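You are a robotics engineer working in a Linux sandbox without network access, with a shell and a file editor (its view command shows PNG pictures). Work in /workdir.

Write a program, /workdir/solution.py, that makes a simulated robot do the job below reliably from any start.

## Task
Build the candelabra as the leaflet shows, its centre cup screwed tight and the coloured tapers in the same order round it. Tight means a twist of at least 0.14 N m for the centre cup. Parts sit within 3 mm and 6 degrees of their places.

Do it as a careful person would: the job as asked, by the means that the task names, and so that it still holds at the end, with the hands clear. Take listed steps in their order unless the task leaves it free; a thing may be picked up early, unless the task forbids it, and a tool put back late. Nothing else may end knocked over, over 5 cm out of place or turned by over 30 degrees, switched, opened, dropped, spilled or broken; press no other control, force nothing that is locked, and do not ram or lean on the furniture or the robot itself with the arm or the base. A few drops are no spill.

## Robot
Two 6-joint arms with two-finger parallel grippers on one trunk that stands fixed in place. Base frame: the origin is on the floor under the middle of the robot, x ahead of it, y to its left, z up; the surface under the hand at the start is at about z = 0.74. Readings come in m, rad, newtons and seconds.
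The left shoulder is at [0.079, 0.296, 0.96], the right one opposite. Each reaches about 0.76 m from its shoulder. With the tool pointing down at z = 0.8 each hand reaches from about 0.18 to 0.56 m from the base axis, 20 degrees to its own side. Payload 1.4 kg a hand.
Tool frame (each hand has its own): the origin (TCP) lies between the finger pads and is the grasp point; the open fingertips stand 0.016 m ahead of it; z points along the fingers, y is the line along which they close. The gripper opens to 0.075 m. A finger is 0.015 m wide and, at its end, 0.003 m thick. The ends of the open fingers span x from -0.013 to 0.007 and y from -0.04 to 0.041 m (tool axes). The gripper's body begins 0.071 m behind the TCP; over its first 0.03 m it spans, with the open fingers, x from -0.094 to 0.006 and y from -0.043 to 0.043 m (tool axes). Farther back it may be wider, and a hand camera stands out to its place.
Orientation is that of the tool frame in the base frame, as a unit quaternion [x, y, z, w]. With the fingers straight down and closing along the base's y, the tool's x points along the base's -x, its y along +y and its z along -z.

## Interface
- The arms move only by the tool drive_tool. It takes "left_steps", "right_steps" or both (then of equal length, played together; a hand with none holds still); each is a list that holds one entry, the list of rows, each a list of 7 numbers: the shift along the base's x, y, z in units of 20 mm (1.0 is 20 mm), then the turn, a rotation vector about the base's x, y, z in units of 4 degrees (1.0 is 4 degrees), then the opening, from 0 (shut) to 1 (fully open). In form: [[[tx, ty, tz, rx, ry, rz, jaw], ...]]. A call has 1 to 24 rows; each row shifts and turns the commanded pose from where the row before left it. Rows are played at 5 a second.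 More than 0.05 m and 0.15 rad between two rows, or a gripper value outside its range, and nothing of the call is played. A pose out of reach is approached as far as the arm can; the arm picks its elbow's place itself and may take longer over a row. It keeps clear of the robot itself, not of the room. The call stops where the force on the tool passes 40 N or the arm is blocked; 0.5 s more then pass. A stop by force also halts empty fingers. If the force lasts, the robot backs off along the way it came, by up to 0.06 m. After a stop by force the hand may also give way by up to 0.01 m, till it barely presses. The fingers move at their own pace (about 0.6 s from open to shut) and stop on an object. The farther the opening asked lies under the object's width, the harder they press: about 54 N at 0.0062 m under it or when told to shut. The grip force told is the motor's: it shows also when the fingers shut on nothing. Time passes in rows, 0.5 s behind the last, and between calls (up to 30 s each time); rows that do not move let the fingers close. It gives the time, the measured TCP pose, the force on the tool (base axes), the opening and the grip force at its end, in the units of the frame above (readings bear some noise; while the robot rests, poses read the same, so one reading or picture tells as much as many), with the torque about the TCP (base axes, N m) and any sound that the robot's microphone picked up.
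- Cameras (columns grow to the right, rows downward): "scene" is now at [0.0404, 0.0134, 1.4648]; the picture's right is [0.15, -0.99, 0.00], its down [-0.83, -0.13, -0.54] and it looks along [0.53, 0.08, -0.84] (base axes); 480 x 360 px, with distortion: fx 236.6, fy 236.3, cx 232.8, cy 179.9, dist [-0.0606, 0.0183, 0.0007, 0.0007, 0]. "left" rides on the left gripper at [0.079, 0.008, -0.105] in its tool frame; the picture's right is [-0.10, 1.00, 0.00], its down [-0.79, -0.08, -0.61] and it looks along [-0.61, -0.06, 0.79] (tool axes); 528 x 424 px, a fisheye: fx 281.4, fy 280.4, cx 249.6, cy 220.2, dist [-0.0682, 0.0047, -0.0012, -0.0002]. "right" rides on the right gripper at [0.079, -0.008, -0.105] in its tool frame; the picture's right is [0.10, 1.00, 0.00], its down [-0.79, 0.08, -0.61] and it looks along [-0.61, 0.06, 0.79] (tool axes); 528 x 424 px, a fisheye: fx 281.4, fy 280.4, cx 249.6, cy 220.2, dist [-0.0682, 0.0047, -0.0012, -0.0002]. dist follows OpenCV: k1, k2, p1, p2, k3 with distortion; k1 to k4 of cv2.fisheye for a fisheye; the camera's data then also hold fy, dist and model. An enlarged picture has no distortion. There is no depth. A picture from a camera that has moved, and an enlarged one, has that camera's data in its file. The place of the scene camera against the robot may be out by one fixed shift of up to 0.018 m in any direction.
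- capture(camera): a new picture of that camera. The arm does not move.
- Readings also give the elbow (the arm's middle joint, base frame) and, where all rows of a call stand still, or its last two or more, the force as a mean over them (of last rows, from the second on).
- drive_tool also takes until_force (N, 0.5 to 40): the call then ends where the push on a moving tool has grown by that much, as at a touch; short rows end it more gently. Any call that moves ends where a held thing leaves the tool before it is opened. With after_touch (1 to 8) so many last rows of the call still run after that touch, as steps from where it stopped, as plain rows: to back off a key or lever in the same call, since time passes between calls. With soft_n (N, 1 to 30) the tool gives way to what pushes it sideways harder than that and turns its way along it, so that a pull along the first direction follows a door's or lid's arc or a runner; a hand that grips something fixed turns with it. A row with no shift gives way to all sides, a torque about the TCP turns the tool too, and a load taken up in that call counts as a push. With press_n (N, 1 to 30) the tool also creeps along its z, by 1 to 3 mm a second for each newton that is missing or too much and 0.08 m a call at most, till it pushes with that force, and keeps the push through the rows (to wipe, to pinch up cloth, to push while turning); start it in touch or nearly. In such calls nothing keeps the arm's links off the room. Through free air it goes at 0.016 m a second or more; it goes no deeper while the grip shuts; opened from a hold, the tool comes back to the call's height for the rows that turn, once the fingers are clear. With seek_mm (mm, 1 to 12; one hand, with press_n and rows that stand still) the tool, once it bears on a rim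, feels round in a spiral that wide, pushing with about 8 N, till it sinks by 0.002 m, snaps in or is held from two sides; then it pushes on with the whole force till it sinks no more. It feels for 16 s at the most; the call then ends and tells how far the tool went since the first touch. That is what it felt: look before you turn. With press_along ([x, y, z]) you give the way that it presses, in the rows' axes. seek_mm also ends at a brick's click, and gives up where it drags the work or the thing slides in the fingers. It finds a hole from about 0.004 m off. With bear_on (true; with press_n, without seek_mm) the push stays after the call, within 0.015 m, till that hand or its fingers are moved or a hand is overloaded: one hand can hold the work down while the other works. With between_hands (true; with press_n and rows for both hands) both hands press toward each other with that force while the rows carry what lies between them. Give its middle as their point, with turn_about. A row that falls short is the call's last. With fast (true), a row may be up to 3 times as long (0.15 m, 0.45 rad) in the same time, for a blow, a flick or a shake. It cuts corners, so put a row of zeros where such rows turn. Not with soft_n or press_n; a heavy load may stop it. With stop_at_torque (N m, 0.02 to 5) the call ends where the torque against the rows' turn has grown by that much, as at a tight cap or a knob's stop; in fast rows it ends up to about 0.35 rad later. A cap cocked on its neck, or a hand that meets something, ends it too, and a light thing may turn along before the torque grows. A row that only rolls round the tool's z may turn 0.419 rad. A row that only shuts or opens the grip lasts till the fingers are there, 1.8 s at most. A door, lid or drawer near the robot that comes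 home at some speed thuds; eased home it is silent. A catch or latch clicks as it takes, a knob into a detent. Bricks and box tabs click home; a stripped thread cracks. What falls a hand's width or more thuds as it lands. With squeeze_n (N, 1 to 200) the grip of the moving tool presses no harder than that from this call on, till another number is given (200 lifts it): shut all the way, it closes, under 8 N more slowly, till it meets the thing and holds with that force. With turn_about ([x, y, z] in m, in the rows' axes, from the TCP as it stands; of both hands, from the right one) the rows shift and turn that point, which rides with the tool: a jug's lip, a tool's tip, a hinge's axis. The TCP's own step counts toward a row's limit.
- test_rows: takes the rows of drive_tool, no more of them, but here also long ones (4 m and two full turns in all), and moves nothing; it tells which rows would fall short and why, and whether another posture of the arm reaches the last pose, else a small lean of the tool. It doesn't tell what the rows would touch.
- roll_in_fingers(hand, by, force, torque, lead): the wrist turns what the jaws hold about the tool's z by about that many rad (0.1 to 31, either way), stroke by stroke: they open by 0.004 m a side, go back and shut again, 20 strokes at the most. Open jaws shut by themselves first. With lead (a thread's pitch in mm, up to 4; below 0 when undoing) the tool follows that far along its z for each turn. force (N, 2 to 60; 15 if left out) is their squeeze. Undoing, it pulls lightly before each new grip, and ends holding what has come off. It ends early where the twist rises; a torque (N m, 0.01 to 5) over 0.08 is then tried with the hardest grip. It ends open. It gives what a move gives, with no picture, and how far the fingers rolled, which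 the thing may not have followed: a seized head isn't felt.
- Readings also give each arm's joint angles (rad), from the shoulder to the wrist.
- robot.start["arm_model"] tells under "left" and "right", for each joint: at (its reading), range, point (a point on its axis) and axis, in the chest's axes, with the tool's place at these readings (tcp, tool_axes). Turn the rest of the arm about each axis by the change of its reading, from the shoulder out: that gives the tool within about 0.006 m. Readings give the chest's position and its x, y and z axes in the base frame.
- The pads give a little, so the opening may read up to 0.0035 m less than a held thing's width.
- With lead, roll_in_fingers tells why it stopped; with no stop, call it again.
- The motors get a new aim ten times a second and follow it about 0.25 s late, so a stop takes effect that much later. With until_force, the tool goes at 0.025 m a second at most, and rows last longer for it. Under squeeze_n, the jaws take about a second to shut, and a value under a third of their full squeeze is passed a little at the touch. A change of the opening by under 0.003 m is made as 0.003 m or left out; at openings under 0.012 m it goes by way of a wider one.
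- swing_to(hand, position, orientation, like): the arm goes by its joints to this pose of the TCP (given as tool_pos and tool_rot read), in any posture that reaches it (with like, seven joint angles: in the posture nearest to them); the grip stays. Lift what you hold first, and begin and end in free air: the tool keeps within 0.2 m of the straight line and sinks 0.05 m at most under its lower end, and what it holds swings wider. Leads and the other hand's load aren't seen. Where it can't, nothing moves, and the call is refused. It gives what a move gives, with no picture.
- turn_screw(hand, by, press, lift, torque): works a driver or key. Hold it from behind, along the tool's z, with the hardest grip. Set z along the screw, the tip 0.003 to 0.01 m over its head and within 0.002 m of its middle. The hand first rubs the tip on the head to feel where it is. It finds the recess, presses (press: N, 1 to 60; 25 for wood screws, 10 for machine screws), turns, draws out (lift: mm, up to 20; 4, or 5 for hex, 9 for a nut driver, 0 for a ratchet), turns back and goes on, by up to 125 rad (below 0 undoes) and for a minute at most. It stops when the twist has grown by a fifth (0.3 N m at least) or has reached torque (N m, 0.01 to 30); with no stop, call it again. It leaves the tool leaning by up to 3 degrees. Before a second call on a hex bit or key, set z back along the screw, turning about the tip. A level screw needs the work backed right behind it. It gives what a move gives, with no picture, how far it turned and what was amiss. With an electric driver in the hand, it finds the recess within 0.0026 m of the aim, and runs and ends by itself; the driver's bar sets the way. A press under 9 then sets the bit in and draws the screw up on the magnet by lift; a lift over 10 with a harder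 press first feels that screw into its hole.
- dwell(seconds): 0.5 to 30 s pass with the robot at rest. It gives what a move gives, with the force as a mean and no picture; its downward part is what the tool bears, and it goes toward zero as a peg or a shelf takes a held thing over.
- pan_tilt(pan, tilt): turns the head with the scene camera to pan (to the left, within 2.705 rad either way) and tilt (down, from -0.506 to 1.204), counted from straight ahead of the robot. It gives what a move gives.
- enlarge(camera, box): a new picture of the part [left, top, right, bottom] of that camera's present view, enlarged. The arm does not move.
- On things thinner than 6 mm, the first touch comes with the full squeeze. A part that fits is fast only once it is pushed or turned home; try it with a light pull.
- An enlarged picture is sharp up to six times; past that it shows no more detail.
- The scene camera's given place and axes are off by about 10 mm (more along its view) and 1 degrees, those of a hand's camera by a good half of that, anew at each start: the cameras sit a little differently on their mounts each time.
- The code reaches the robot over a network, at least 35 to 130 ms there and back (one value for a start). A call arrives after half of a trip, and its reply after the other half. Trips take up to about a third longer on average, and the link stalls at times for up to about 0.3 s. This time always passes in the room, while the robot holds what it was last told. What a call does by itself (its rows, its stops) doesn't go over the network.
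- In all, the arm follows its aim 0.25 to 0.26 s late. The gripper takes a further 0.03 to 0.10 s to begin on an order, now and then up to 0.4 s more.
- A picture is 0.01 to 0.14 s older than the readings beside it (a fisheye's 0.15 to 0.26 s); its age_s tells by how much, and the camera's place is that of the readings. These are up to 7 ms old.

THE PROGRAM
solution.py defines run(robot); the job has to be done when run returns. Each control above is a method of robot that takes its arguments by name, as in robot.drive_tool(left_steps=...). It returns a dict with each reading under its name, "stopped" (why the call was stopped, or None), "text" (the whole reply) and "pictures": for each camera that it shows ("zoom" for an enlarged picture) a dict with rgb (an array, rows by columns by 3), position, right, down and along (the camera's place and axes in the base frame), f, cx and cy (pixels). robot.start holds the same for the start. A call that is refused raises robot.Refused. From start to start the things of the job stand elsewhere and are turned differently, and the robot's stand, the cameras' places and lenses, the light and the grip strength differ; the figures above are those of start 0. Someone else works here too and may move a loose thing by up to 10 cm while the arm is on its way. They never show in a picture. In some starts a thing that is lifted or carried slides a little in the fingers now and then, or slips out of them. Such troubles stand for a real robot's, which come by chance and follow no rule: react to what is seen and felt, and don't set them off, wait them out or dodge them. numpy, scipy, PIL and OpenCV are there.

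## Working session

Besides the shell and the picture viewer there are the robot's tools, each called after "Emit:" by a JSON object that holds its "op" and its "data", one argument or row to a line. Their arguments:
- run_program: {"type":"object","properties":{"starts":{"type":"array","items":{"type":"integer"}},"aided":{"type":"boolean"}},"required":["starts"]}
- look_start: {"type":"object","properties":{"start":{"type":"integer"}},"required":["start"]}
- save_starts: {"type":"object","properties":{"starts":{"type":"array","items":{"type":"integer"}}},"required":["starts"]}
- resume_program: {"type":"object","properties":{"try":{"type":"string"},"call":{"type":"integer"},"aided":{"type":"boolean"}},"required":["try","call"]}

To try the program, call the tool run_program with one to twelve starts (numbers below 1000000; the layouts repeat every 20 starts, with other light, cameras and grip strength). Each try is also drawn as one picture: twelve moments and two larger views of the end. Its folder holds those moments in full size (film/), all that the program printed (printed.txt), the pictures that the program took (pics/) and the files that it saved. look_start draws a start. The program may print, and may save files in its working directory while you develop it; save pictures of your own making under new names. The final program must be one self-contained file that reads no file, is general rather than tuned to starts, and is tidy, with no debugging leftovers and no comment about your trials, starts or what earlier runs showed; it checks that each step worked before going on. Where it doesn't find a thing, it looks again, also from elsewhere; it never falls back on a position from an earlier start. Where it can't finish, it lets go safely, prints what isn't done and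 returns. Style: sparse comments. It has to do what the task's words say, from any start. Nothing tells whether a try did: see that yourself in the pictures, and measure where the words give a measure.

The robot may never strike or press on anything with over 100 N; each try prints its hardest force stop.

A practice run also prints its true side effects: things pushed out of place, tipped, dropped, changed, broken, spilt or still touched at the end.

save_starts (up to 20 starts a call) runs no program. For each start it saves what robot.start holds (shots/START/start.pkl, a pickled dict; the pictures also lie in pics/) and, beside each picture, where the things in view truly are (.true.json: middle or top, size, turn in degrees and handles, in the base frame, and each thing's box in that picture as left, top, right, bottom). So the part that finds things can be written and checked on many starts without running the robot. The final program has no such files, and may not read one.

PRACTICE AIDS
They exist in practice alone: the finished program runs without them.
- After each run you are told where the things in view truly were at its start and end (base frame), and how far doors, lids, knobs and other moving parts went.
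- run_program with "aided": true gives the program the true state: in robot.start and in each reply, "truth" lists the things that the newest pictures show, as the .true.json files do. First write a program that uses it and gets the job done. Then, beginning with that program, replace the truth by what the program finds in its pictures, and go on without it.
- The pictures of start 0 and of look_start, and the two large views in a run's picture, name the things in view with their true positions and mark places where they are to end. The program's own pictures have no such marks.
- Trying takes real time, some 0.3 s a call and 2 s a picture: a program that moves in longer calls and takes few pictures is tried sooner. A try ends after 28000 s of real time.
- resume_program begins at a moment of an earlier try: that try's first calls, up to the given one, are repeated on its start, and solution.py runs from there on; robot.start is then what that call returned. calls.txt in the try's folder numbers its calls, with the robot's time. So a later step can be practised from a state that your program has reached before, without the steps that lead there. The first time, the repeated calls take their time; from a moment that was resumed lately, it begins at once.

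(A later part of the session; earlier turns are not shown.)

```bash
cd /workdir && cat src/50_hand.py src/60_room.py
```

```text
# ---------------------------------------------------------------- arms

class Chain:
    """The six moving joints of an arm; all methods take one posture or a stack of them."""

    REST = np.array([0, 0, 90, 90, 90, 0]) * DEG

    def __init__(self, model, chest):
        self.moving = [i for i, (low, high) in enumerate(model["range"]) if high > low]
        self.low, self.high = np.array(model["range"])[self.moving].T
        self.zero = np.array(model["at"])[self.moving]
        self.points = apply(chest, np.array(model["point"])[self.moving])
        self.axes = unit(np.array(model["axis"])[self.moving]) @ chest[:3, :3].T
        self.tool = chest @ pose(Rotation.from_matrix(np.array(model["tool_axes"]).T).as_matrix(), model["tcp"])
        self.tool, self.points, self.axes = self.links(self.REST)
        self.zero = self.REST
        self.base = self.points[0] * (1, 1, 0)
        self.wrist = np.r_[self.points[5, :2], self.points[4, 2]]

    def links(self, q):
        """The tool's pose, and a point and the axis of each joint."""
        angles = (np.asarray(q) - self.zero)[..., None, None]
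        T, points, axes = np.broadcast_to(np.eye(4), angles.shape[:-3] + (4, 4)), [], []
        for i, (point, axis) in enumerate(zip(self.points, self.axes)):
            points.append(T[..., :3, :3] @ point + T[..., :3, 3])
            axes.append(T[..., :3, :3] @ axis)
            twist = np.zeros((4, 4))
            twist[:3] = np.c_[skew(axis), np.cross(point, axis)]
            angle = angles[..., i, :, :]
            T = T @ (np.eye(4) + np.sin(angle) * twist + (1 - np.cos(angle)) * (twist @ twist))
        return T @ self.tool, np.stack(points, -2), np.stack(axes, -2)

    def place(self, q):
        return self.links(q)[0]

    def jacobian(self, q):
        T, points, axes = self.links(q)
        return np.c_[np.cross(axes, T[:3, 3] - points), axes].T

    def solve(self, T):
        """The joint angles for a pose, and how much room they leave (negative: out of reach)."""
        T = T @ inv(self.tool)
        wrist = T[..., :3, :3] @ self.wrist + T[..., :3, 3] - self.base
        swing = np.arctan2(wrist[..., 1], wrist[..., 0])
        cos, sin = np.cos(swing)[..., None], np.sin(swing)[..., None]
        out, across = cos * T[..., 0, :3] + sin * T[..., 1, :3], cos * T[..., 1, :3] - sin * T[..., 0, :3]
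        pitch = np.arctan2(out[..., 2], T[..., 2, 2])
        lean, roll = -np.arcsin(np.clip(across[..., 2], -1, 1)), np.arctan2(across[..., 0], across[..., 1])
        shoulder, elbow, knuckle, centre = (np.vstack([self.points[1:4], self.wrist]) - self.base) @ (1, 0, 1j)
        span = np.hypot(wrist[..., 0], wrist[..., 1]) + 1j * wrist[..., 2] - shoulder
        span = span - (centre - knuckle) * np.exp(-1j * pitch)
        upper, fore = elbow - shoulder, knuckle - elbow
        cosine = (abs(span) ** 2 - abs(upper) ** 2 - abs(fore) ** 2) / (2 * abs(upper) * abs(fore))
        bend = np.arccos(np.clip(cosine, -1, 1))
        second = np.angle(fore / upper) + bend
        first = -np.angle(span / (upper + fore * np.exp(-1j * second)))
        q = self.REST + np.stack([swing * self.axes[0, 2], first, second, wrap(pitch - first - second),
                                  lean * self.axes[4, 0], roll * self.axes[5, 2]], -1)
        room = np.minimum(q - self.low, self.high - q).min(-1)
        return q, np.minimum(np.minimum(room, (0.93 - cosine) * 1.5), 1.25 - abs(lean))

    def loads(self, q):
        """The torque that the arm's own weight puts on each joint."""
        T, points, axes = self.links(q)
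        masses = [(1.3, 1, (points[..., 1, :] + points[..., 2, :]) / 2),
                  (1.0, 2, (points[..., 2, :] + points[..., 3, :]) / 2), (0.4, 3, points[..., 4, :]),
                  (0.9, 5, T[..., :3, :3] @ (-0.035, 0, -0.12) + T[..., :3, 3])]
        torque = 0
        for mass, last, centre in masses:
            moment = np.cross(centre[..., None, :] - points, -9.81 * mass * UP)
            torque = torque + (moment * axes).sum(-1) * (np.arange(6) <= last)
        return torque


class Link:
    """The calls to the robot, and its newest readings."""

    def __init__(self, robot):
        self.robot, self.readings = robot, dict(robot.start)
        self.gains = {camera: colour_gain(data["rgb"]) for camera, data in robot.start["pictures"].items()}

    def call(self, name, **arguments):
        try:
            reply = getattr(self.robot, name)(**arguments)
        except self.robot.Refused as refusal:
            raise Failed(f"{name} was refused: {refusal}") from None
        self.readings.update(reply)
        return reply

    def enlarge(self, camera, box):
        data = self.call("enlarge", camera=camera, box=[int(round(v)) for v in box])["pictures"]["zoom"]
        return {**data, "rgb": np.clip(data["rgb"] * self.gains[camera], 0, 255).astype(np.uint8)}

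    def close_up(self, camera, view, points, margin, least):
        """An enlarged picture's data that shows the points; view is the camera's whole picture."""
        pixels = view.project(points)
        whole = np.array([view.width, view.height], float)
        low, high = np.clip(pixels.min(0) - margin, 0, whole), np.clip(pixels.max(0) + margin, 0, whole)
        size = whole * min(1.0, max(((high - low) / whole).max(), least))
        corner = np.clip((low + high - size) / 2, 0, whole - size)
        return self.enlarge(camera, np.r_[corner, corner + size])


class Hand:
    """One arm and its gripper. Poses are where the hand truly is, as far as pictures have told."""

    # The error's terms: joint offsets, give per unit of load, a shift of the base, a passing remainder.
    USUAL = np.zeros(21)
    DOUBT = np.r_[np.full(6, 0.02), 0, 0.004, 0.006, 0.03, 0.03, 0.03, np.full(3, 8 * MM), spread(2, 0.5)]
    PLAY = np.array([4, 11, 10, 10, 9, 8]) * 1e-3

    def __init__(self, link, side):
        self.link, self.side = link, side
        start = link.readings
        chest = pose(Rotation.from_matrix(np.array(start["chest axes"]).T).as_matrix(), start["chest position"])
        self.chain = Chain(start["arm_model"][side], chest)
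        self.error, self.doubt = self.USUAL.copy(), np.diag(self.DOUBT ** 2)
        self.play, self.lag = self.PLAY.copy(), np.zeros(6)
        self.body, self.held, self.grip, self.jaw, self.squeeze = Body(side, None, np.eye(4)), None, None, 1.0, 200
        self.q = self.joints()
        self.update()
        data = start["pictures"][side]
        self.view = Picture(data, self.body, inv(self.chain.place(self.q)) @ Picture.stated_pose(data))

    def reading(self, name):
        return self.link.readings[f"{self.side}_{name}"]

    @property
    def T(self):
        return self.body.T

    @property
    def width(self):
        return self.reading("gripper_width")

    def joints(self):
        """The joint readings, made finer by those of the tool's pose."""
        q = np.array(self.reading("joint angles"))[self.chain.moving]
        read = pose(Rotation.from_quat(self.reading("tool_rot")).as_matrix(), self.reading("tool_pos"))
        weight = np.repeat([5e3, 1e3], 3)
        A = np.vstack([self.chain.jacobian(q) * weight[:, None], 1.6e3 * np.eye(6)])
        return q + np.linalg.lstsq(A, np.r_[between(self.chain.place(q), read) * weight, np.zeros(6)], rcond=None)[0]

    def bent_by(self, q):
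        return self.error[:6] + self.error[6:12] * self.chain.loads(q)

    def place(self, q):
        T = self.chain.place(q + self.bent_by(q))
        T[..., :3, :3] = rot(self.error[18:]) @ T[..., :3, :3]
        T[..., :3, 3] += self.error[12:15] + self.error[15:18]
        return T

    def solve(self, T):
        T = np.array(T)
        T[..., :3, :3] = rot(-self.error[18:]) @ T[..., :3, :3]
        T[..., :3, 3] -= self.error[12:15] + self.error[15:18]
        true, _ = self.chain.solve(T)
        q = true - self.bent_by(true - self.bent_by(true))
        return q, np.minimum(self.chain.solve(T)[1], self.chain.solve(self.chain.place(q))[1])

    def slopes(self):
        J = self.chain.jacobian(self.q + self.bent_by(self.q))
        return np.c_[J, J * self.chain.loads(self.q), np.eye(6, 3), np.eye(6)]

    def tie(self):
        H = np.kron(np.eye(2), self.T[:3, :3].T) @ self.slopes()
        return Tie(self.body, H @ self.doubt @ H.T + np.diag(spread(0.3, 0.1) ** 2))

    def learn(self, covariance):
        """Takes up the pose that a fit has given the hand's body."""
        seen, H = self.T.copy(), self.slopes()
        expected = H @ self.doubt @ H.T
        gain = self.doubt @ H.T @ np.linalg.inv(expected)
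        for _ in range(3):
            self.error += gain @ between(self.place(self.q), seen)
        self.doubt += gain @ (covariance - expected) @ gain.T
        if self.held:
            self.grip = inv(seen) @ self.held.T
        self.update()

    def update(self):
        q = self.joints()
        kept = np.r_[np.ones(15), np.full(6, math.exp(-0.01 - norm(q - self.q) / 0.8))]
        self.q, self.error = q, self.error * kept
        self.doubt = self.doubt * np.outer(kept, kept) + np.diag((1 - kept ** 2) * self.DOUBT ** 2)
        self.body.T, self.body.shape = self.place(q), gripper_shape(round(self.width / MM * 2) / 2)
        if self.held:
            self.held.T = self.T @ self.grip

    def picture(self, points, margin=14):
        data = self.link.close_up(self.side, self.view, points, margin, 0.3)
        return Picture(data, self.body, self.view.mount)

    def send(self, aims, still=0, **options):
        """Commands the motors through a list of postures, one row each."""
        start, before = self.q + self.lag, self.q
        poses = self.chain.place(np.vstack([start] + list(aims) + [aims[-1]] * still))
        scale = np.repeat([20 * MM, 4 * DEG], 3)
        rows = [[float(v) for v in between(a, b) / scale] + [self.jaw] for a, b in zip(poses, poses[1:])]
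        for i in range(0, len(rows), 24):
            stopped = self.link.call("drive_tool", **{f"{self.side}_steps": [rows[i:i + 24]]}, **options)["stopped"]
            if stopped:
                break
        self.update()
        self.lag = np.zeros(6) if stopped else aims[-1] - self.q
        if stopped:
            raise Failed(f"the {self.side} arm was stopped: {stopped}")
        return self.q - before

    def follow(self, path, step=0.035, free=True, still=0):
        """Moves through the postures, commanding each joint ahead by what its friction takes."""
        path = np.vstack([self.q, path])
        fine = np.vstack([np.linspace(a, b, 12, endpoint=False) for a, b in zip(path, path[1:])] + [path[-1]])
        poses = self.chain.place(fine)
        moves = np.array([between(a, b) for a, b in zip(poses, poses[1:])]).reshape(-1, 2, 3)
        rows = np.r_[0, np.cumsum((np.linalg.norm(moves, axis=2) / (step, min(4 * step, 0.115))).max(1))]
        at = np.linspace(0, rows[-1], max(1, math.ceil(rows[-1])) + 1)
        postures = np.array([np.interp(at, rows, joint) for joint in fine.T]).T
        lag, anchor, aims = self.lag, self.q, []
        for q in postures[1:]:
            moving = abs(q - anchor) > 1.2e-3
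            lag, anchor = np.where(moving, np.sign(q - anchor) * self.play, lag), np.where(moving, q, anchor)
            aims.append(q + lag)
        self.send(aims, still)
        if free:
            swept = abs(postures[-1] - postures[max(0, len(postures) - 4)]) > 0.03
            self.lag = np.where(swept, lag, np.clip(self.lag, -2 * self.play, 2 * self.play))

    def line(self, goal, step=0.015, free=True, still=0):
        """Moves the hand straight to a pose."""
        way = between(self.T, goal)
        count = int(max(norm(way[:3]) / 0.015, norm(way[3:]) / 0.1)) + 1
        q, room = self.solve([nudged(self.T, way * share) for share in np.linspace(0, 1, count + 1)[1:]])
        if room.min() < -0.04:
            raise Failed(f"the {self.side} hand can't reach there")
        self.follow(np.clip(q, self.chain.low, self.chain.high), step, free, still)

    def settle(self, goal, point=(0, 0, 0), within=0.8 * MM, tries=4, step=0.015):
        """Moves to a pose and corrects till a point that rides on the hand is in place."""
        for _ in range(tries):
            self.line(goal, step, still=1)
            if norm(apply(goal, point) - self.body.point(point)) < within:
                break

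    def open_to(self, width, squeeze=None):
        self.jaw = float(np.clip(width / 0.075, 0, 1))
        options = {"squeeze_n": squeeze} if squeeze else {}
        self.send([self.q + self.lag], **options)
# ---------------------------------------------------------------- the room

def solid_distance(points, half, radius):
    flat = np.abs(points[..., :2]) - half[:2]
    side = np.hypot(*np.moveaxis(np.maximum(flat, 0), -1, 0)) + np.minimum(flat.max(-1), 0) - radius
    end = np.abs(points[..., 2]) - half[2]
    return np.hypot(np.maximum(side, 0), np.maximum(end, 0)) + np.minimum(np.maximum(side, end), 0)


class Room:
    """What stands on the table, and the scene camera."""

    WORK = np.array(list(itertools.product((0.21, 0.5, 0.8), (-0.56, 0.0, 0.66), (TABLE,))))

    def __init__(self, link):
        self.link = link
        self.boards, self.parts, self.fixtures, self.edge = [], [], [], None
        self.head, self.view = Body("head", None, Picture.stated_pose(link.readings["pictures"]["scene"])), None
        self.stated = self.head.T.copy()
        trunk = Shape().box((-200, -380, 0), (135, 380, 1050)).slab((-200, -380, 0), (135, 380, 1050)).done()
        self.trunk = Body("trunk", trunk, np.eye(4))

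    def framed(self, data):
        return Picture(data, self.head, inv(self.stated) @ Picture.stated_pose(data))

    def turn_head(self, pan, tilt):
        self.link.call("pan_tilt", pan=pan, tilt=tilt)
        data = self.link.call("capture", camera="scene")["pictures"]["scene"]
        self.head.T = self.head.T @ inv(self.stated) @ Picture.stated_pose(data)
        self.stated = Picture.stated_pose(data)
        self.view = self.framed(data)
        self.link.gains["scene"] = colour_gain(data["rgb"])

    def picture(self, points, margin=6):
        return self.framed(self.link.close_up("scene", self.view, points, margin, 1 / 6.5))

    def mosaic(self, f=760.0):
        """One sharp picture of the whole work place, put together from enlarged ones."""
        view = self.view
        whole = np.array([view.width, view.height], float)
        pixels = np.clip(view.project(self.WORK), 0, whole)
        low, high, size = pixels.min(0), pixels.max(0), whole * view.f[0] / f * 1.05
        counts = np.ceil((high - low) / size * 1.03).astype(int)
        corners = itertools.product(*[np.linspace(a, b - s, n) for a, b, s, n in zip(low, high, size, counts)])
        tiles = [self.link.enlarge("scene", np.r_[corner, corner + size]) for corner in corners]
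        spans = np.array([(np.array([(0, 0), t["rgb"].shape[1::-1]]) - (t["cx"], t["cy"])) * f / t["f"] for t in tiles])
        origin = spans[:, 0].min(0)
        shape = tuple(int(v) for v in spans[:, 1].max(0) - origin)
        total = np.zeros(shape[::-1] + (4,), np.float32)
        for tile, span in zip(tiles, spans):
            inside = np.pad(np.ones(np.array(tile["rgb"].shape[:2]) - 2, np.uint8), 1)
            weight = cv2.distanceTransform(inside, cv2.DIST_L1, 3)[..., None]
            M = np.c_[np.eye(2) * f / tile["f"], span[0] - origin]
            total += cv2.warpAffine(np.dstack([tile["rgb"] * weight, weight]), M, shape)
        rgb = np.where(total[..., 3:] > 0.1, total[..., :3] / np.maximum(total[..., 3:], 0.1), (112, 145, 119))
        return self.framed({**tiles[0], "rgb": rgb.round().astype(np.uint8), "f": f, "cx": -origin[0], "cy": -origin[1]})

    def ground(self, points, margin=0.0):
        """The height of the table or the board under each point."""
        height = np.full(points.shape[:-1], TABLE)
        for board in self.boards:
            inside = (np.abs(apply(inv(board.T), points)[..., :2]) < board.shape.half + margin).all(-1)
            height[inside] = BOARD
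        return height

    def lean_at(self, point):
        """How a dish leans that has its middle there: beside a board it rests on the board's edge."""
        for board in self.boards:
            local = apply(inv(board.T), point)[:2]
            out = board.T[:3, :2] @ (local - np.clip(local, -board.shape.half, board.shape.half))
            if 0.5 * MM < norm(out) < 24 * MM:
                return rot(np.cross(UP, unit(out)) * math.asin((BOARD - TABLE) / (norm(out) + 26 * MM)))
        return np.eye(3)

    def inside(self, point):
        """How far a point is from the table's edge, inward."""
        return cv2.pointPolygonTest(self.edge, (float(point[0]), float(point[1])), True)

    def gaps(self, poses, groups, bodies, most=30 * MM):
        """For points that ride on each pose: the least gap to the bodies, and that to the ground."""
        poses = np.asarray(poses).reshape(-1, 4, 4)
        solids = [(inv(body.T @ T), half, radius) for body in bodies for T, half, radius in body.shape.solids]
        things, ground = np.full(len(poses), most), np.full(len(poses), most)
        for group in groups:
            middle = (group.min(0) + group.max(0)) / 2
            size = np.linalg.norm(group - middle, axis=1).max()
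            centres = poses[:, :3, :3] @ middle + poses[:, :3, 3]
            low = np.flatnonzero(centres[:, 2] - size < BOARD + most)
            points = group @ poses[low, :3, :3].transpose(0, 2, 1) + poses[low, None, :3, 3]
            ground[low] = np.minimum(ground[low], (points[..., 2] - self.ground(points, 2 * MM)).min(1))
            for T, half, radius in solids:
                near = np.flatnonzero(solid_distance(apply(T, centres), half, radius) - size < things)
                if len(near):
                    local = T @ poses[near]
                    points = group @ local[:, :3, :3].transpose(0, 2, 1) + local[:, None, :3, 3]
                    things[near] = np.minimum(things[near], solid_distance(points, half, radius).min(1))
        return things, ground
```

```bash
cd /workdir && cat src/70_survey.py; cat dev/devlib.py dev/build.py dev/ex_survey.py dev/ex_base.py; cat tmp/t.py
```

```text
# ---------------------------------------------------------------- finding things with the scene camera

FLAT = spread(np.array([2, 2, 0.3]), np.array([0.2, 0.2, 1.5]))
STANDING = spread(np.array([2, 2, 1]), np.array([1.5, 1.5, 2]))
LYING = spread(3, 5)


def blobs(mask, least):
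    """The pixels of each patch of a mask, largest first."""
    count, labels, stats, _ = cv2.connectedComponentsWithStats(mask.astype(np.uint8))
    order = [i for i in 1 + np.argsort(-stats[1:, 4]) if stats[i, 4] >= least]
    return [np.argwhere(labels == i)[:, ::-1] for i in order]


def opened(mask, size):
    return cv2.morphologyEx(mask.astype(np.uint8), cv2.MORPH_OPEN, np.ones((size, size), np.uint8)) > 0


def closed(mask, size):
    return cv2.morphologyEx(mask.astype(np.uint8), cv2.MORPH_CLOSE, np.ones((size, size), np.uint8)) > 0


def grown(mask, size):
    return cv2.dilate(mask.astype(np.uint8), np.ones((size, size), np.uint8)) > 0


def filled(mask, pixels):
    """A mask of the convex hull of some pixels."""
    return cv2.fillConvexPoly(np.zeros(mask.shape[:2], np.uint8), cv2.convexHull(pixels.astype(np.int32)), 1) > 0


def silhouette(picture, body, step=1):
    """The top left pixel of a box round a body, and where in the box the body shows."""
    corners = picture.project(body.point(body.shape.hull))
    low, high = np.floor(corners.min(0) / step).astype(int), np.ceil(corners.max(0) / step).astype(int)
    grid = np.dstack(np.meshgrid(np.arange(low[0], high[0] + 1), np.arange(low[1], high[1] + 1))) * step
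    depth = body.shape.depth(apply(inv(body.T), picture.T[:3, 3]), picture.rays(grid.reshape(-1, 2)) @ body.T[:3, :3])
    return low, np.isfinite(depth).reshape(grid.shape[:2])


def covered(picture, bodies):
    mask = np.zeros((picture.height, picture.width), bool)
    for body in bodies:
        low, shown = silhouette(picture, body)
        pixels = np.argwhere(shown)[:, ::-1] + low
        mask[tuple(pixels[picture.holds(pixels)].T[::-1])] = True
    return mask


def resting_turns(shape):
    """Ways in which a loose part may stand or lie."""
    yaws = [rot(a * DEG * UP) for a in range(0, 360, 15)]
    if shape is ARM:
        return [yaw @ rot(a * DEG * EX) @ rot(-9 * DEG * math.cos(a * DEG) * EY) for yaw in yaws for a in range(0, 360, 30)]
    if shape is DISH:
        return [np.eye(3)]
    return [np.eye(3)] + [yaw @ rot((98 if shape is CENTRE_CUP else 90) * DEG * EY) for yaw in yaws]


def read_order(picture):
    """The colours in the leaflet's view from above, clockwise, or None."""
    rgb = picture.smooth()
    light = rgb.sum(-1)
    patches = blobs(opened(closed(light < 0.66 * np.percentile(light, 80), 5), 9), 100)
    middles = np.array([patch.mean(0) for patch in patches])
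    names = [name for name in WAX if name != "white"]
    for patch, middle in zip(patches, middles):
        radius = math.sqrt(len(patch) / math.pi)
        cups = [i for i, other in enumerate(patches)
                if 1.1 < norm(middles[i] - middle) / radius < 2.1 and 0.07 < len(other) / len(patch) < 0.3]
        if len(cups) != 5 or norm(middles[cups].mean(0) - middle) > 0.3 * radius:
            continue
        cups.sort(key=lambda i: bearing(middles[i] - middle))
        hues = []
        for i in cups:
            inner = patches[i][np.linalg.norm(patches[i] - middles[i], axis=1) < 0.14 * radius]
            colours = rgb[inner[:, 1], inner[:, 0]]
            hues.append(unit((colours - colours.mean(1, keepdims=True)).mean(0)))
        likeness = np.array(hues) @ unit([WAX[name] - np.mean(WAX[name]) for name in names]).T
        best = max(itertools.permutations(range(5)), key=lambda order: likeness[range(5), order].sum())
        if likeness[range(5), best].min() > 0.6:
            return [names[i] for i in best]
    return None


class Survey:
    """Finds things in one picture of the whole work place."""

    def __init__(self, room, picture):
        self.room, self.picture, self.rgb = room, picture, picture.smooth()
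        cloth = blobs(opened(greenish(self.rgb), 15), 20000)
        if not cloth:
            raise Failed("the table is not in sight")
        self.outline = cv2.convexHull(cloth[0].astype(np.int32))[:, 0]
        self.table = filled(self.rgb, self.outline)
        self.found, self.taken = [], np.zeros_like(self.table)

    def add(self, body):
        self.found.append(body)
        self.taken |= covered(self.picture, [body])

    def mask(self, shape):
        """Where the picture has a shape's colour."""
        tint = shape.tint(self.rgb)
        if shape.tint is brass_tint:
            off_boards = ~grown(covered(self.picture, self.room.boards), 5)
            return (tint > np.where(off_boards, 0.25, 0.62)) & self.table
        if shape is DISH:
            return (tint > 0.5) & (self.rgb.sum(-1) < 330) & self.table
        if shape is TAPERS["white"]:
            return (tint > 0.9) & (self.rgb.min(-1) > 115) & self.table
        return (tint > 0.7) & self.table

    def leaflet(self):
        """Finds the leaflet by its lower edge, and leaves it out of all later searches."""
        paper = (self.rgb.min(-1) > 125) & (self.rgb[..., 1] < 1.1 * self.rgb[..., 0]) & (brass_tint(self.rgb) < 0.05)
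        cards = blobs(closed(opened(paper & self.table, 5), 9), 2500)
        if not cards:
            return None
        corners = cv2.approxPolyDP(cv2.convexHull(cards[0].astype(np.int32)), 3, True)[:, 0]
        sides = [(a, b) for a, b in zip(corners, np.roll(corners, -1, 0)) if b[0] < a[0]]
        right, left = self.picture.on_level(np.array(max(sides, key=lambda side: side[0][0] - side[1][0])), TABLE)
        size = (0, -5, 0), (130, norm(left - right) / MM + 5, 330)
        card = Body("leaflet", Shape().box(*size).slab(*size).done(),
                    pose(rot((bearing(left - right) - 90 * DEG) * UP), right))
        self.table &= ~(grown(filled(self.rgb, cards[0]), 3) & (brass_tint(self.rgb) < 0.7))
        self.table[:int(self.picture.project(card.point([0, 0.15, 0.035]))[1]) - 25] = False
        return card

    def clutter(self):
        """Other things on the table, as boxes to keep clear of."""
        other = self.table & ~greenish(self.rgb) & ~grown(self.taken | covered(self.picture, self.room.boards), 21)
        boxes = []
        for patch in blobs(closed(opened(other, 7), 25), 2500):
            points = self.picture.on_level(patch[::5], TABLE + 10 * MM)[:, :2]
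            centre, (a, b), angle = cv2.minAreaRect((points / MM).astype(np.float32))
            size = (-a / 2, -b / 2, 0), (a / 2, b / 2, 40)
            boxes.append(Body("clutter", Shape().box(*size).slab(*size).done(),
                              pose(rot(angle * DEG * UP), np.r_[np.array(centre) * MM, TABLE])))
        return boxes

    def boards(self):
        """Finds both boards, and by them the height and lean of the camera."""
        brass = brass_tint(self.rgb)
        wood = closed((wood_tint(self.rgb) > 0.53) & (brass > 0.2) & (brass < 0.62) & self.table, 5)
        tried = {RACK: [], TRAY: []}
        for patch in blobs(opened(closed(opened(wood, 5), 31), 31), 9000)[:2]:
            points = self.picture.on_level(patch[::7], BOARD)[:, :2]
            centre, _, angle = cv2.minAreaRect(points.astype(np.float32))
            for shape, quarter in itertools.product(tried, range(4)):
                board = Body("board", shape, pose(rot((angle + 90 * quarter) * DEG * UP), (*centre, TABLE)), FLAT)
                fit = Fit([self.picture], [board], [Tie(board, spread(np.array([15, 15, 15]), np.array([1, 1, 4])))])
                fit.seek(self.picture, [board], 24, 1).refine((3, 1.5), 200)
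                tried[shape].append(board)
        if not tried[RACK]:
            raise Failed("the boards are not in sight")
        boards = [max(found, key=lambda b: b.match) for found in tried.values()]
        head, level = self.room.head, spread(np.array([30, 30, 0.1]), np.array([0.02, 0.02, 4]))
        ties = [Tie(b, level, T=pose(rot(bearing(b.T[:3, 0]) * UP), (*b.p[:2], TABLE))) for b in boards]
        Fit([self.picture], boards, ties + [Tie(head, spread(np.array([6, 6, 14]), 1))]).refine((3, 3, 2, 1.2, 1))
        if min(b.match for b in boards) < 0.35:
            raise Failed("the boards are not in sight")
        self.room.boards = boards
        self.room.edge = self.picture.on_level(self.outline, TABLE)[:, :2].astype(np.float32)

    def share(self, body, mask):
        """How much of a body's free outline has its colour."""
        shown = covered(self.picture, [body]) & ~self.taken
        return (shown & mask).sum() / (shown.sum() + 30)

    def fit(self, body, doubt):
        return Fit([self.picture], [body], [Tie(body, doubt)], self.found + self.room.boards)

    def racked_arms(self):
        rack, mask = self.room.boards[0], self.mask(ARM)
        for k in range(-2, 3):
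            seat = pose(rot(90 * DEG * UP) @ rot(3 * DEG * EY), (52 * MM * k, -20.6 * MM, 29.9 * MM))
            arm = Body("arm", ARM, rack.T @ seat, spread(1, 1.5))
            self.fit(arm, spread(np.array([1, 1, 0.5]), 1.5)).refine((3, 2, 1))
            if arm.match > 0.45 and self.share(arm, mask) > 0.6:
                self.add(arm)

    def stood_tapers(self, names):
        tray = self.room.boards[1]
        for x, y in itertools.product((54.3, 114.3), (-68, 0, 68)):
            T = tray.T @ pose(None, np.array([x, y, 9]) * MM)
            tapers = [Body(name, TAPERS[name], T.copy(), STANDING) for name in names if not self.named(name)]
            shares = [self.share(taper, self.mask(taper.shape)) for taper in tapers]
            if tapers and max(shares) > 0.45:
                taper = tapers[int(np.argmax(shares))]
                self.fit(taper, spread(np.array([0.7, 0.7, 0.3]), 1.5)).refine((3, 2, 1))
                if taper.match > 0.35:
                    self.add(taper)

    def named(self, name):
        return [body for body in self.found if body.name == name]

    def lay(self, body):
        """Slides a body along the line of sight till it rests on the ground."""
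        if body.shape is DISH:
            body.T = turned_about(body.T, body.middle(), self.room.lean_at(body.p) @ body.T[:3, :3].T)
        ray = unit(body.middle() - self.picture.T[:3, 3])
        points = body.point(body.shape.hull)
        body.T = shifted(body.T, ray * (points[:, 2] - self.room.ground(points, -3 * MM)).min() / -ray[2])

    def guesses(self, name, shape, turns, patch, worth):
        """Bodies laid where their outlines cover most of the colour near a patch, best first."""
        centre = self.picture.on_level(patch.mean(0), BOARD + 10 * MM)
        low, high = patch.min(0) // 2, patch.max(0) // 2
        guesses = []
        for R in turns:
            body = Body(name, shape, pose(R, centre - R @ shape.middle))
            self.lay(body)
            corner, shown = silhouette(self.picture, body, 2)
            size = np.array(shown.shape[::-1])
            start, end = np.minimum(low, high - size) - 6, np.maximum(high, low + size) + 6
            window = worth[start[1] + 100:end[1] + 100, start[0] + 100:end[0] + 100]
            _, score, _, at = cv2.minMaxLoc(cv2.matchTemplate(window, shown.astype(np.float32), cv2.TM_CCORR))
            pixel = self.picture.project(body.middle()) + 2 * (start + at - corner)
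            body.T = shifted(body.T, self.picture.on_level(pixel, body.middle()[2]) - body.middle())
            guesses.append((score, body))
        guesses.sort(key=lambda guess: -guess[0])
        return [body for score, body in guesses[:6] if score > 0.75 * guesses[0][0] and score > 40]

    def hunt(self, wanted):
        """Finds loose parts of one colour; wanted maps each name to its shape and number."""
        mask, passed = self.mask(next(iter(wanted.values()))[0]), np.zeros_like(self.table)
        while True:
            missing = [(name, shape) for name, (shape, count) in wanted.items() if len(self.named(name)) < count]
            left = mask & ~grown(self.taken, 5) & ~passed
            patches = blobs(closed(opened(left, 3), 7), 220)
            if not missing or not patches:
                return
            worth = np.pad(np.where(self.taken, 0, np.where(left, 1, -0.6))[::2, ::2].astype(np.float32), 100)
            results = [(0.0, None)]
            for name, shape in missing:
                for body in self.guesses(name, shape, resting_turns(shape), patches[0], worth):
                    self.lay(body)
                    for _ in range(2):
                        self.fit(body, spread(4, 2 if shape is DISH else 12)).refine((4, 2.5, 1.5, 1), 220)
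                        self.lay(body)
                    self.fit(body, spread(1.5, 2 if shape is DISH else 4)).refine((1.5, 1), 220)
                    share = self.share(body, mask)
                    if body.match > 0.4 and share > 0.55:
                        results.append((body.match * share * (covered(self.picture, [body]) & left).sum() ** 0.5, body))
            body = max(results, key=lambda result: result[0])[1]
            if body:
                body.doubt = LYING
                self.add(body)
            else:
                passed[tuple(patches[0].T[::-1])] = True

    def bare_foot(self):
        mask = closed((brass_tint(self.rgb) > 0.3) & self.table & ~covered(self.picture, self.found + self.room.boards), 11)
        feet = []
        for patch in blobs(opened(mask, 15), 1500)[:4]:
            for yaw in range(0, 72, 24):
                place = self.picture.on_level(patch.mean(0), TABLE + 0.07) - 0.07 * UP
                foot = Body("foot", FOOT, pose(rot(yaw * DEG * UP), place), FLAT)
                self.fit(foot, FLAT * (8, 8, 1, 1, 1, 8)).seek(self.picture, [foot], 20, 1).refine((3, 1.5, 1))
                feet.append(foot)
        if feet and max(foot.match for foot in feet) > 0.5:
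            self.add(max(feet, key=lambda foot: foot.match))
import glob, pickle, time, sys, os
os.environ['OPENBLAS_NUM_THREADS']='1'
for _f in sorted(glob.glob('/workdir/src/*.py')):
    exec(compile(open(_f).read(), _f, 'exec'))
sys.path.insert(0,'/workdir/tmp')
from mont import mont
np.set_printoptions(precision=4, suppress=True, linewidth=170)
def zooms(run):
    L=pickle.load(open(glob.glob(f'/workdir/runs/{run}*/log.pkl')[0],'rb')); out=[]; last={}
    for n,k,r,t in L:
        last={**last,**{a:b for a,b in r.items() if a!='pictures'}}
        if 'zoom' in r['pictures']: out.append((k['camera'],r['pictures']['zoom'],last))
    return L[0][2],out
def stated(d):
    c=Body('cam',None,Picture.stated_pose(d)); return Picture(d,c,np.eye(4))
def overlay(pic, bodies, hiding=(), scale=2, crop=True, pad=14):
    im=cv2.resize(pic.rgb[...,::-1],None,fx=scale,fy=scale,interpolation=cv2.INTER_CUBIC); allp=[]
    for b in bodies:
        if not in_sight(pic,b): continue
        e=Edges(pic,b,[o for o in list(bodies)+list(hiding) if in_sight(pic,o)],900)
        if not len(e.local): continue
        px,_,_=e.view(); allp.append(px)
        for p,s,k in zip(px,e.side,e.kind):
            q=((p+0.5)*scale-0.5)*16
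            cv2.circle(im,(int(q[0]),int(q[1])),14,(255,0,255) if s else (255,255,0) if k==HOLE else (255,40,0),-1,cv2.LINE_AA,4)
    if crop and allp:
        a=np.vstack(allp); lo=np.maximum(a.min(0)-pad,0)*scale; hi=(a.max(0)+pad)*scale
        im=im[int(lo[1]):int(hi[1]),int(lo[0]):int(hi[0])]
    return im
def pack(ims,out,W=1900):
    rows=[[]]; 
    for im in ims:
        im=im[:,:W]
        if rows[-1] and sum(i.shape[1] for i in rows[-1])+im.shape[1]>W: rows.append([])
        rows[-1].append(im)
    w=max(sum(i.shape[1] for i in r) for r in rows)
    M=np.zeros((sum(max(i.shape[0] for i in r) for r in rows),w,3),np.uint8); y=0
    for r in rows:
        x=0
        for i in r: M[y:y+i.shape[0],x:x+i.shape[1]]=i; x+=i.shape[1]
        y+=max(i.shape[0] for i in r)
    cv2.imwrite(out,M)
import json
def truth(k): return json.load(open(glob.glob(f'/workdir/shots/{k%20}/pics/*scene.true.json')[0]))['things']
def survey_data(k):
    d=pickle.load(open(f'/workdir/runs/007_start{k}/survey.pkl','rb'))
    class R: start=d['start']
    link=Link(R); room=Room(link); m=d['mosaic']; room.head.T=m['T'].copy(); room.stated=m['T'].copy()
    m={**m,'rgb':np.clip(m['rgb']*colour_gain(d['whole'][0]),0,255).astype(np.uint8)}
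    return d,link,room,Picture(m,room.head,np.eye(4))
K12=[2,3,4,5,8,9,10,13,14,16,17,19]
import glob,sys
src=[open(f).read().strip('\n') for f in sorted(glob.glob('/workdir/src/*.py'))]
extra=[open(f).read() for f in sys.argv[1:]]
open('/workdir/solution.py','w').write('\n\n\n'.join(src+extra)+'\n')
import pickle
def run(robot):
    link=Link(robot); room=Room(link); hands=[Hand(link,s) for s in HANDS]; out={'start':robot.start}
    for h,sg in zip(hands,(1,-1)):
        q,_=h.solve(pose(tool_axes(1.1*sg,0),h.chain.base+0.24*heading(1.1*sg)+UP))
        h.follow([q],0.045)
    room.turn_head(0.1,0.95)
    m=room.mosaic()
    out['view']=link.readings['pictures']; out['mosaic']=dict(rgb=m.rgb,f=m.f[0],cx=m.centre[0],cy=m.centre[1],T=m.T); out['whole']=(room.view.rgb,room.view.f,room.view.centre,room.view.dist,room.view.T)
    out['fingers']=[]
    for h in hands:
        p=h.picture(h.body.point(np.vstack([finger_sections(75,s)[:4].reshape(-1,3) for s in (-1,1)])),25)
        out['fingers'].append((link.readings['pictures']['zoom'],h.width,h.view.mount))
    pickle.dump(out,open('survey.pkl','wb'))
import numpy as np, cv2, pickle, time, math
from scipy.spatial.transform import Rotation as Rot
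np.set_printoptions(precision=4, suppress=True, linewidth=160)
def unit(v):
    v=np.asarray(v,float); return v/np.linalg.norm(v)
def rotv(v): return cv2.Rodrigues(np.asarray(v,float))[0]
def logr(R): return Rot.from_matrix(R).as_rotvec()
def pose(R,p):
    T=np.eye(4); T[:3,:3]=R; T[:3,3]=p; return T
def tool_R(yaw, pitch, roll=0):
    R0=np.array([[-1.,0,0],[0,1,0],[0,0,-1]])
    return rotv([0,0,yaw])@rotv([0,-pitch,0])@R0@rotv([0,0,roll])
class Rig:
    def __init__(s, robot):
        s.r=robot; s.last=dict(robot.start); s.log=[('start',{},robot.start,0)]
        s.jaw={'left':1.,'right':1.}
    def call(s,name,**k):
        t=time.time()
        try: r=getattr(s.r,name)(**k)
        except s.r.Refused as e:
            print('refused',name,e); return None
        s.log.append((name,k,r,time.time()-t))
        if 'left_tool_pos' in r or 'right_tool_pos' in r: s.last.update(r)
        return r
    def T(s,h):
        return pose(Rot.from_quat(s.last[h+'_tool_rot']).as_matrix(), s.last[h+'_tool_pos'])
    def rows(s,h,dp,dr=(0,0,0),n=None,jaw=None,step=0.03,rstep=0.12,still=0,**k):
        if jaw is not None: s.jaw[h]=jaw
        dp=np.asarray(dp,float); dr=np.asarray(dr,float)
        n=n or max(1,int(math.ceil(max(np.linalg.norm(dp)/step,np.linalg.norm(dr)/rstep))))
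        rows=[list(dp/n/0.02)+list(np.degrees(dr)/n/4)+[s.jaw[h]]]*n+[[0]*6+[s.jaw[h]]]*still
        rows=[[float(x) for x in r] for r in rows]
        for i in range(0,len(rows),24):
            r=s.call('drive_tool',**{h+'_steps':[rows[i:i+24]]},**k)
            if r is None or r['stopped']: print('STOP',r and r['stopped']); break
        return r
    def go(s,h,p,R=None,**k):
        T=s.T(h)
        return s.rows(h,np.asarray(p)-T[:3,3], (0,0,0) if R is None else logr(R@T[:3,:3].T),**k)
    def zoom(s,cam,box): return s.call('enlarge',camera=cam,box=[int(round(b)) for b in box])
    def save(s): pickle.dump(s.log,open('log.pkl','wb'))
def cam_R(p): return np.array([p['right'],p['down'],p['along']]).T
def project(p,X):
    c=(np.atleast_2d(X)-p['position'])@cam_R(p)
    x=c[:,:2]/c[:,2:3]
    if p.get('model')=='fisheye':
        r=np.hypot(c[:,0],c[:,1])+1e-12; th=np.arctan2(r,c[:,2]); k=p['dist']
        x=c[:,:2]/r[:,None]*(th*(1+k[0]*th**2+k[1]*th**4+k[2]*th**6+k[3]*th**8))[:,None]
    elif p.get('model')=='radial':
        r2=(x**2).sum(1); k=p['dist']; x=x*(1+k[0]*r2+k[1]*r2**2)[:,None]
    return x*[p['f'],p.get('fy',p['f'])]+[p['cx'],p['cy']]
def box_at(p,X,w):
    u,v=project(p,X)[0]; H,W=p['rgb'].shape[:2]; h=w*H/W
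    u=min(max(u,w/2),W-w/2); v=min(max(v,h/2),H-h/2)
    return [u-w/2,v-h/2,u+w/2,v+h/2]
def park(g):
    for h,sg in (('left',1),('right',-1)):
        a=1.1*sg
        g.go(h,[0.06+0.24*math.cos(a),0.3*sg+0.24*math.sin(a),1.0],tool_R(a,0),step=0.045,rstep=0.14)
exec(open('/workdir/dev/devlib.py').read())
ims=[]
for k in K12:
    d,link,room,pic=survey_data(k); t0=time.time(); T0=room.head.T.copy()
    s=Survey(room,pic); s.boards(); card=s.leaflet(); t1=time.time(); s.racked_arms(); s.stood_tapers(WAX); s.bare_foot(); t2=time.time()
    s.hunt({'arm':(ARM,5),'centre cup':(CENTRE_CUP,1)}); t3=time.time(); s.hunt({'dish':(DISH,6)}); t4=time.time()
    print(k,'t %.1f %.1f %.1f %.1f'%(t1-t0,t2-t1,t3-t2,t4-t3),card.p.round(2),[(c.p.round(2),c.shape.solids[0][1].round(2)) for c in s.clutter()],len(s.found),' '.join('%s%.2f'%(b.name[:2],b.match) for b in s.found if b.match<.7))
    tr=truth(k); E=[]
    for t in tr:
        c=np.array(t['centre']); cand=[b for b in s.found if b.name.split()[0] in t['name']]
        if not cand: continue
        loc={'arm':[.051,0,.013],'foot':[0,0,.054],'dish':[0,0,.0063]}
        ps=[b.point(loc.get(b.name,[0,0,.058])) for b in cand]; i=np.argmin([norm(p-c) for p in ps]); E.append(np.r_[ps[i]-c,tilt_of(cand[i].T)/DEG-t['tilt']])
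    E=np.array(E)*[1e3,1e3,1e3,1]; print('   mean',E.mean(0).round(1),'maxdev',np.abs(E-E.mean(0)).max(0).round(1))
    ims.append(overlay(pic,s.found+room.boards,(),1))
pack(ims[:6],'tmp/a.png'); pack(ims[6:],'tmp/b.png')
```

```bash
cd /workdir && python3 tmp/t.py 2>&1 | tail -30; cat tmp/mont.py; cat dev/params.py | head -90; cat dev/calib.py
```

```text
2 t 0.4 1.1 1.6 0.5 [0.71 0.11 0.74] [(array([ 0.67, -0.52,  0.74]), array([0.15, 0.08, 0.02]))] 19 di0.68 di0.69 di0.70 di0.70 di0.66
   mean [ 3.1 -1.6  0.3  2.5] maxdev [3.2 1.3 1.6 7.8]
3 t 0.4 1.1 1.6 0.4 [0.77 0.   0.74] [(array([ 0.63, -0.56,  0.74]), array([0.14, 0.08, 0.02]))] 19 di0.68 di0.68 di0.69
   mean [14.6  2.3  0.3  0.3] maxdev [4.4 2.4 2.3 4.2]
4 t 0.4 1.1 1.6 0.5 [0.75 0.03 0.74] [(array([ 0.65, -0.53,  0.74]), array([0.14, 0.08, 0.02]))] 19 di0.67 di0.65 di0.66 di0.67
   mean [-3.5 -8.3  0.1  2.1] maxdev [13.4  5.2  2.   8.1]
5 t 0.4 1.1 1.5 0.4 [0.61 0.27 0.74] [(array([ 0.64, -0.39,  0.74]), array([0.14, 0.08, 0.02]))] 19 di0.65 di0.68 di0.68 di0.69
   mean [ 4.8 14.6  0.4  1.4] maxdev [7.2 2.1 1.7 7. ]
8 t 0.4 1.2 1.1 0.4 [0.66 0.04 0.74] [(array([ 0.61, -0.52,  0.74]), array([0.15, 0.08, 0.02]))] 19 di0.61 di0.66 di0.58 di0.65 di0.67
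   mean [-4.8 -8.1  0.4  2.3] maxdev [4.5 3.1 1.5 7.4]
9 t 0.4 1.1 1.8 0.4 [0.68 0.12 0.74] [(array([ 0.62, -0.45,  0.74]), array([0.14, 0.08, 0.02]))] 19 di0.66 di0.68 di0.65 di0.67 di0.68
   mean [-0.6  6.   0.4  2.4] maxdev [3.2 2.8 1.6 6.7]
10 t 0.4 1.2 2.6 0.4 [0.66 0.08 0.74] [(array([ 0.64, -0.51,  0.74]), array([0.14, 0.08, 0.02]))] 19 di0.67 di0.66 di0.67 di0.67 di0.69 di0.70
   mean [12.1  2.6  0.3  2.7] maxdev [2.9 2.4 1.5 7.2]
13 t 0.4 1.2 2.4 0.5 [0.64 0.16 0.74] [(array([ 0.61, -0.46,  0.74]), array([0.14, 0.08, 0.02]))] 19 di0.69 di0.67 di0.69 di0.68
   mean [-11.    3.    0.    2.5] maxdev [3.2 2.9 1.4 6.8]
14 t 0.5 1.3 2.3 0.4 [0.68 0.02 0.74] [(array([ 0.66, -0.59,  0.74]), array([0.11, 0.09, 0.02]))] 19 ar0.59 di0.66
   mean [-12.8 -11.2   0.4   0.4] maxdev [4.2 2.  1.3 3. ]
16 t 0.4 1.2 2.4 0.4 [0.72 0.2  0.74] [(array([ 0.69, -0.4 ,  0.74]), array([0.14, 0.08, 0.02]))] 19 
   mean [9.3 9.  0.3 0.6] maxdev [3.4 1.9 1.9 1.9]
17 t 0.4 1.3 2.7 0.4 [ 0.67 -0.01  0.74] [(array([ 0.62, -0.57,  0.74]), array([0.13, 0.08, 0.02]))] 19 di0.69 di0.70 di0.66 di0.64 di0.68 di0.68
   mean [ -1.1 -10.7   0.2   2.6] maxdev [4.  2.7 1.3 7.2]
19 t 0.4 1.2 1.8 0.5 [0.72 0.14 0.74] [(array([ 0.67, -0.46,  0.74]), array([0.14, 0.08, 0.02]))] 19 di0.64 di0.69 di0.67 di0.69 di0.68
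   mean [9.5 3.9 0.4 2. ] maxdev [6.8 4.4 1.7 7.9]
import sys, cv2, numpy as np
def mont(files, out, cols=2, scale=1.0, labels=True):
    ims=[]
    for f in files:
        im=cv2.imread(f) if isinstance(f,str) else f
        if scale!=1: im=cv2.resize(im,None,fx=scale,fy=scale,interpolation=cv2.INTER_CUBIC if scale>1 else cv2.INTER_AREA)
        im=im.copy()
        if labels and isinstance(f,str): cv2.putText(im,f.split('/')[-1][:-4],(4,16),0,0.5,(0,255,255),1)
        ims.append(im)
    h=max(i.shape[0] for i in ims); w=max(i.shape[1] for i in ims)
    rows=(len(ims)+cols-1)//cols
    M=np.zeros((rows*h,cols*w,3),np.uint8)
    for k,i in enumerate(ims):
        M[k//cols*h:k//cols*h+i.shape[0],k%cols*w:k%cols*w+i.shape[1]]=i
    cv2.imwrite(out,M)
if __name__=='__main__':
    mont(sys.argv[4:],sys.argv[1],int(sys.argv[2]),float(sys.argv[3]))
def arm_shape(q):
    s=Shape(brass_tint); t=q['ten']; x=q['cx']
    s.block(np.array([[a*w,b*w,z] for a in(-1,1) for b in(-1,1) for w,z in((t,0),(t,-q['tl']+1),(t-1,-q['tl']))])*MM)
    s.box((-q['b0'],-q['bw'],0),(q['b1'],q['bw'],q['bh']))
    pts=[[14,0,q['tz0']]]+[[tx,0,q['tz%d'%(i+1)]] for i,tx in enumerate((22,30,39,49,59,68,76))]+[[q['tx1'],0,1.2],[q['tx2'],0,8],[q['tx3'],0,18]]
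    s.bent(np.array(pts)*MM,q['tr']*MM)
    s.turned([(0,q['cz']),(5,q['cz']),(q['fr']-0.5,q['f0']),(q['fr'],q['f0']+0.4),(q['fr'],q['f1']),(q['r0'],q['f1']),(q['r1'],q['top']-0.6),(q['r1']-0.6,q['top']),(q['ri']+0.5,q['top']),(q['ri'],q['top']-0.5),(q['ri'],28),(0,28)],x*MM,plain=(5,8,9,10))
    s.circle(q['ri']*MM,(q['top']-0.4)*MM,HOLE,x*MM)
    return s.done()
ARMQ=dict(ten=5,tl=20,b0=5,bw=5,b1=16,bh=10,tz0=5,tz1=4.6,tz2=3.6,tz3=1.5,tz4=-2,tz5=-5.5,tz6=-6.2,tz7=-4,tx1=83,tx2=87.5,tx3=89,tr=4,cx=88.7,cz=17,fr=18.5,f0=22,f1=25,r0=14,r1=14,top=46,ri=11)
def foot_shape(q):
    s=Shape(brass_tint)
    s.turned([(q['sr'],q['sz']),(q['sr']-1,q['sz']+.5),(10,q['sz']+10),(10,40),(q['kr'],q['kz']),(q['kr'],q['h0']),(q['hr'],q['h0']),(q['hr'],q['h1']),(q['br'],q['h1']),(q['br'],q['bz']),(q['tr'],q['bz']),(q['tr'],q['tz']-0.7),(q['tr']-0.7,q['tz']),(0,q['tz'])],creases=(7,9),plain=(1,2,3,4,5,8,10))
    for k in range(5):
        R=rot(k*72*DEG*UP); w=q['sw']
        s.path(np.array([[q['so']+a*w,b*w,q['h1']] for a,b in((1,1),(-1,1),(-1,-1),(1,-1))])*MM@R.T,HOLE,True)
    s.circle(q['mr']*MM,q['mz']*MM,FAINT)
    return s.done()
FOOTQ=dict(sr=26,sz=23,kr=14,kz=50,hr=32.5,h0=63,h1=87,br=9,bz=97.7,tr=3.6,tz=108,so=20.2,sw=5.1,mz=23,mr=72.8)
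def cup_shape(q):
    s=Shape(brass_tint)
    s.turned([(0,0),(q['dr'],0),(q['dr'],q['d1']),(q['sr'],q['d2']),(q['sr'],q['cz']),(q['fr']-0.5,q['f0']),(q['fr'],q['f0']+0.4),(q['fr'],q['f1']),(q['r0'],q['f1']),(q['r1'],q['top']-0.6),(q['r1']-0.6,q['top']),(q['ri']+0.5,q['top']),(q['ri'],q['top']-0.5),(q['ri'],q['top']-18),(0,q['top']-18)],plain=(3,8,11,12,13))
    s.circle(q['ri']*MM,(q['top']-0.4)*MM,HOLE)
    return s.done()
CUPQ=dict(dr=27,d1=10,d2=14,sr=8,cz=38,fr=18.5,f0=43,f1=46,r0=14,r1=14,top=67,ri=11)
def dish_shape(q):
    s=Shape(black_tint)
    s.turned([(q['hr'],0),(q['r0'],0),(q['r1']-0.7,q['h']),(q['r1']-3,q['h']),(q['r0']-2,q['fl']),(q['hr'],q['fl']),(q['hr'],0)],plain=(2,3,4,6))
    s.circle(q['r1']*MM,q['h']*MM,CREASE,0,12,q['dep']*MM)
    s.circle(q['r2']*MM,q['h']*MM,HOLE,0,12,q['dep']*MM)
    return s.done()
DISHQ=dict(hr=15,r0=26,r1=28,r2=25.5,h=13,fl=2,dep=1.4)
def taper_shape(q,tint):
    s=Shape(tint)
    s.turned([(0,0),(q['r0']-1,0),(q['r0'],1.5),(q['r0'],q['z1']),(q['r2'],q['z2']),(q['r3'],q['z3']),(0,q['z3'])])
    return s.done()
TAPQ=dict(r0=10.5,z1=55,r2=8,z2=100,r3=2.5,z3=108)
def adjust(fits, make, q, names, rounds=4, prior=1.5, widths=(3,2,1.2,1,0.8,0.8,.8,.8)):
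    """fits: list of (Fit, [bodies using the shape])"""
    from scipy.spatial import cKDTree
    q=dict(q); q0=dict(q)
    for it in range(rounds):
        base=make(q); pert=[make({**q,n:q[n]+1e-3}) for n in names]
        A=np.eye(len(names))/prior**2; b=np.array([(q0[n]-q[n]) for n in names])/prior**2; w_=widths[it]
        for F,bs in fits:
            for x in bs:
                tint=x.shape.tint; x.shape=make(q); x.shape.tint=tint
            F.refine((w_*1.5,w_),900)
            H,g=F.normal_equations(w_,w_); C=np.zeros((len(g),len(names)))
            for e in F.edges:
                if e.body not in bs: continue
                eye=apply(inv(e.body.T),e.picture.T[:3,3]); r0=base.edges(eye)[:,:3]
                d,idx=cKDTree(r0).query(e.local); gaps,w,slope=e.linear(w_)
                w=w*(d<3e-4)/(1.3*w_**2+(0.25*MM)**2*(slope**2).sum(1)); S=np.zeros((len(gaps),len(names)))
                for j,p in enumerate(pert):
                    r1=p.edges(eye)[:,:3]; dd=r1[cKDTree(r1).query(r0[idx])[1]]-r0[idx] if len(r1)!=len(r0) else (r1-r0)[idx]
                    dd[np.linalg.norm(dd,axis=1)>2e-5]=0
                    S[:,j]=((dd@e.body.T[:3,:3].T)*slope).sum(1)/1e-3
                J=F.rows(e,slope); C+=J.T@(S*w[:,None]); A+=S.T@(S*w[:,None]); b+=S.T@(w*gaps)
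            K=np.linalg.solve(H,C); A-=C.T@K; b-=K.T@g
        st=np.linalg.solve(A,b)
        for n,s in zip(names,st): q[n]+=s
    sd=np.sqrt(np.diag(np.linalg.inv(A)))
    print(' '.join('%s=%.2f(%.2f)'%(n,q[n],s) for n,s in zip(names,sd))); print('match',[round(F.match,2) for F,_ in fits])
    return q
def hand_shape(q,w):
    s=Shape(black_tint,2*MM); zs=(16,4,-10,-25,-42,-58,-71)
    for sg in (-1,1):
        secs=[[[x,sg*(w/2+y),z] for x,y in ((q['xh%d'%i],q['g%d'%i]),(q['xh%d'%i],q['t%d'%i]),(q['xl%d'%i],q['g%d'%i]),(q['xl%d'%i],q['u%d'%i]))] for i,z in enumerate(zs)]
        for a,b in zip(secs,secs[1:]):
            s.block(np.array(a+b)*MM,None)
            for k in range(4): s.path(np.array([a[k],b[k]])*MM,OUTLINE)
        s.path(np.array([secs[0][k] for k in (0,1,3,2)])*MM,OUTLINE,True)
    s.box((-94,-43,-101),(6,43,-71),None)
    s.turned([(0,-101),(30,-101),(30,-190),(0,-190)],-0.044,plain=(0,1,2,3))
    return s.done()
HANDQ={}
for i,v in enumerate(zip((4.5,5,5,5,5,5,5),(-5,-15,-26,-38,-52,-80,-94),(0,0,0,.5,1.3,2.5,3),(2.5,3.3,5.5,9.5,17,25,25),(2.5,3.3,5.5,9.5,17,25,25))):
    HANDQ.update({k+str(i):x for k,x in zip(('xh','xl','g','t','u'),v)})
def board_shape(q):
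    s=Shape(wood_tint,3*MM)
    s.box((q['x0'],q['y0'],0),(q['x1'],q['y1'],8)); s.box((q['a0'],q['b0'],8),(q['a1'],q['b1'],q['h']),CREASE)
    return s.done()
exec(open('/workdir/dev/devlib.py').read()); exec(open('/workdir/dev/params.py').read())
WAX={'blue':(35,55,150),'pink':(215,105,145),'orange':(220,90,20),'yellow':(220,155,20),'teal':(20,125,125),'white':(200,200,195)}
def truth_bodies(tr,Q):
    B=[]
    for t in tr:
        n=t['name']; c=np.array(t['centre']); y=t['yaw']*DEG
        if 'foot' in n: b=Body('foot',foot_shape(Q['foot']),pose(rot((y+18*DEG)*UP),[c[0],c[1],0.74])); tie=Tie(b,spread(np.array([.3,.3,.05]),np.array([.05,.05,.5])))
        elif 'arm' in n and t['tilt']==3:
            R=rot(y*UP)@rot(3*DEG*EY); b=Body('arm',arm_shape(Q['arm']),pose(R,c-R@[.051,0,.013])); tie=Tie(b,spread(.6,1))
        elif 'dish' in n and t['tilt']==0: b=Body('dish',dish_shape(Q['dish']),pose(rot((y+Q['dy']*DEG)*UP),[c[0],c[1],0.748])); tie=Tie(b,spread(np.array([.3,.3,.2]),np.array([.1,.1,1])))
        elif 'taper' in n: b=Body('taper',taper_shape(Q['taper'],wax_tint(WAX[n.split()[0]])),pose(None,[c[0],c[1],0.749])); tie=Tie(b,spread(np.array([.3,.3,.2]),.3))
        else: continue
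        B.append((b,tie))
    return B
```

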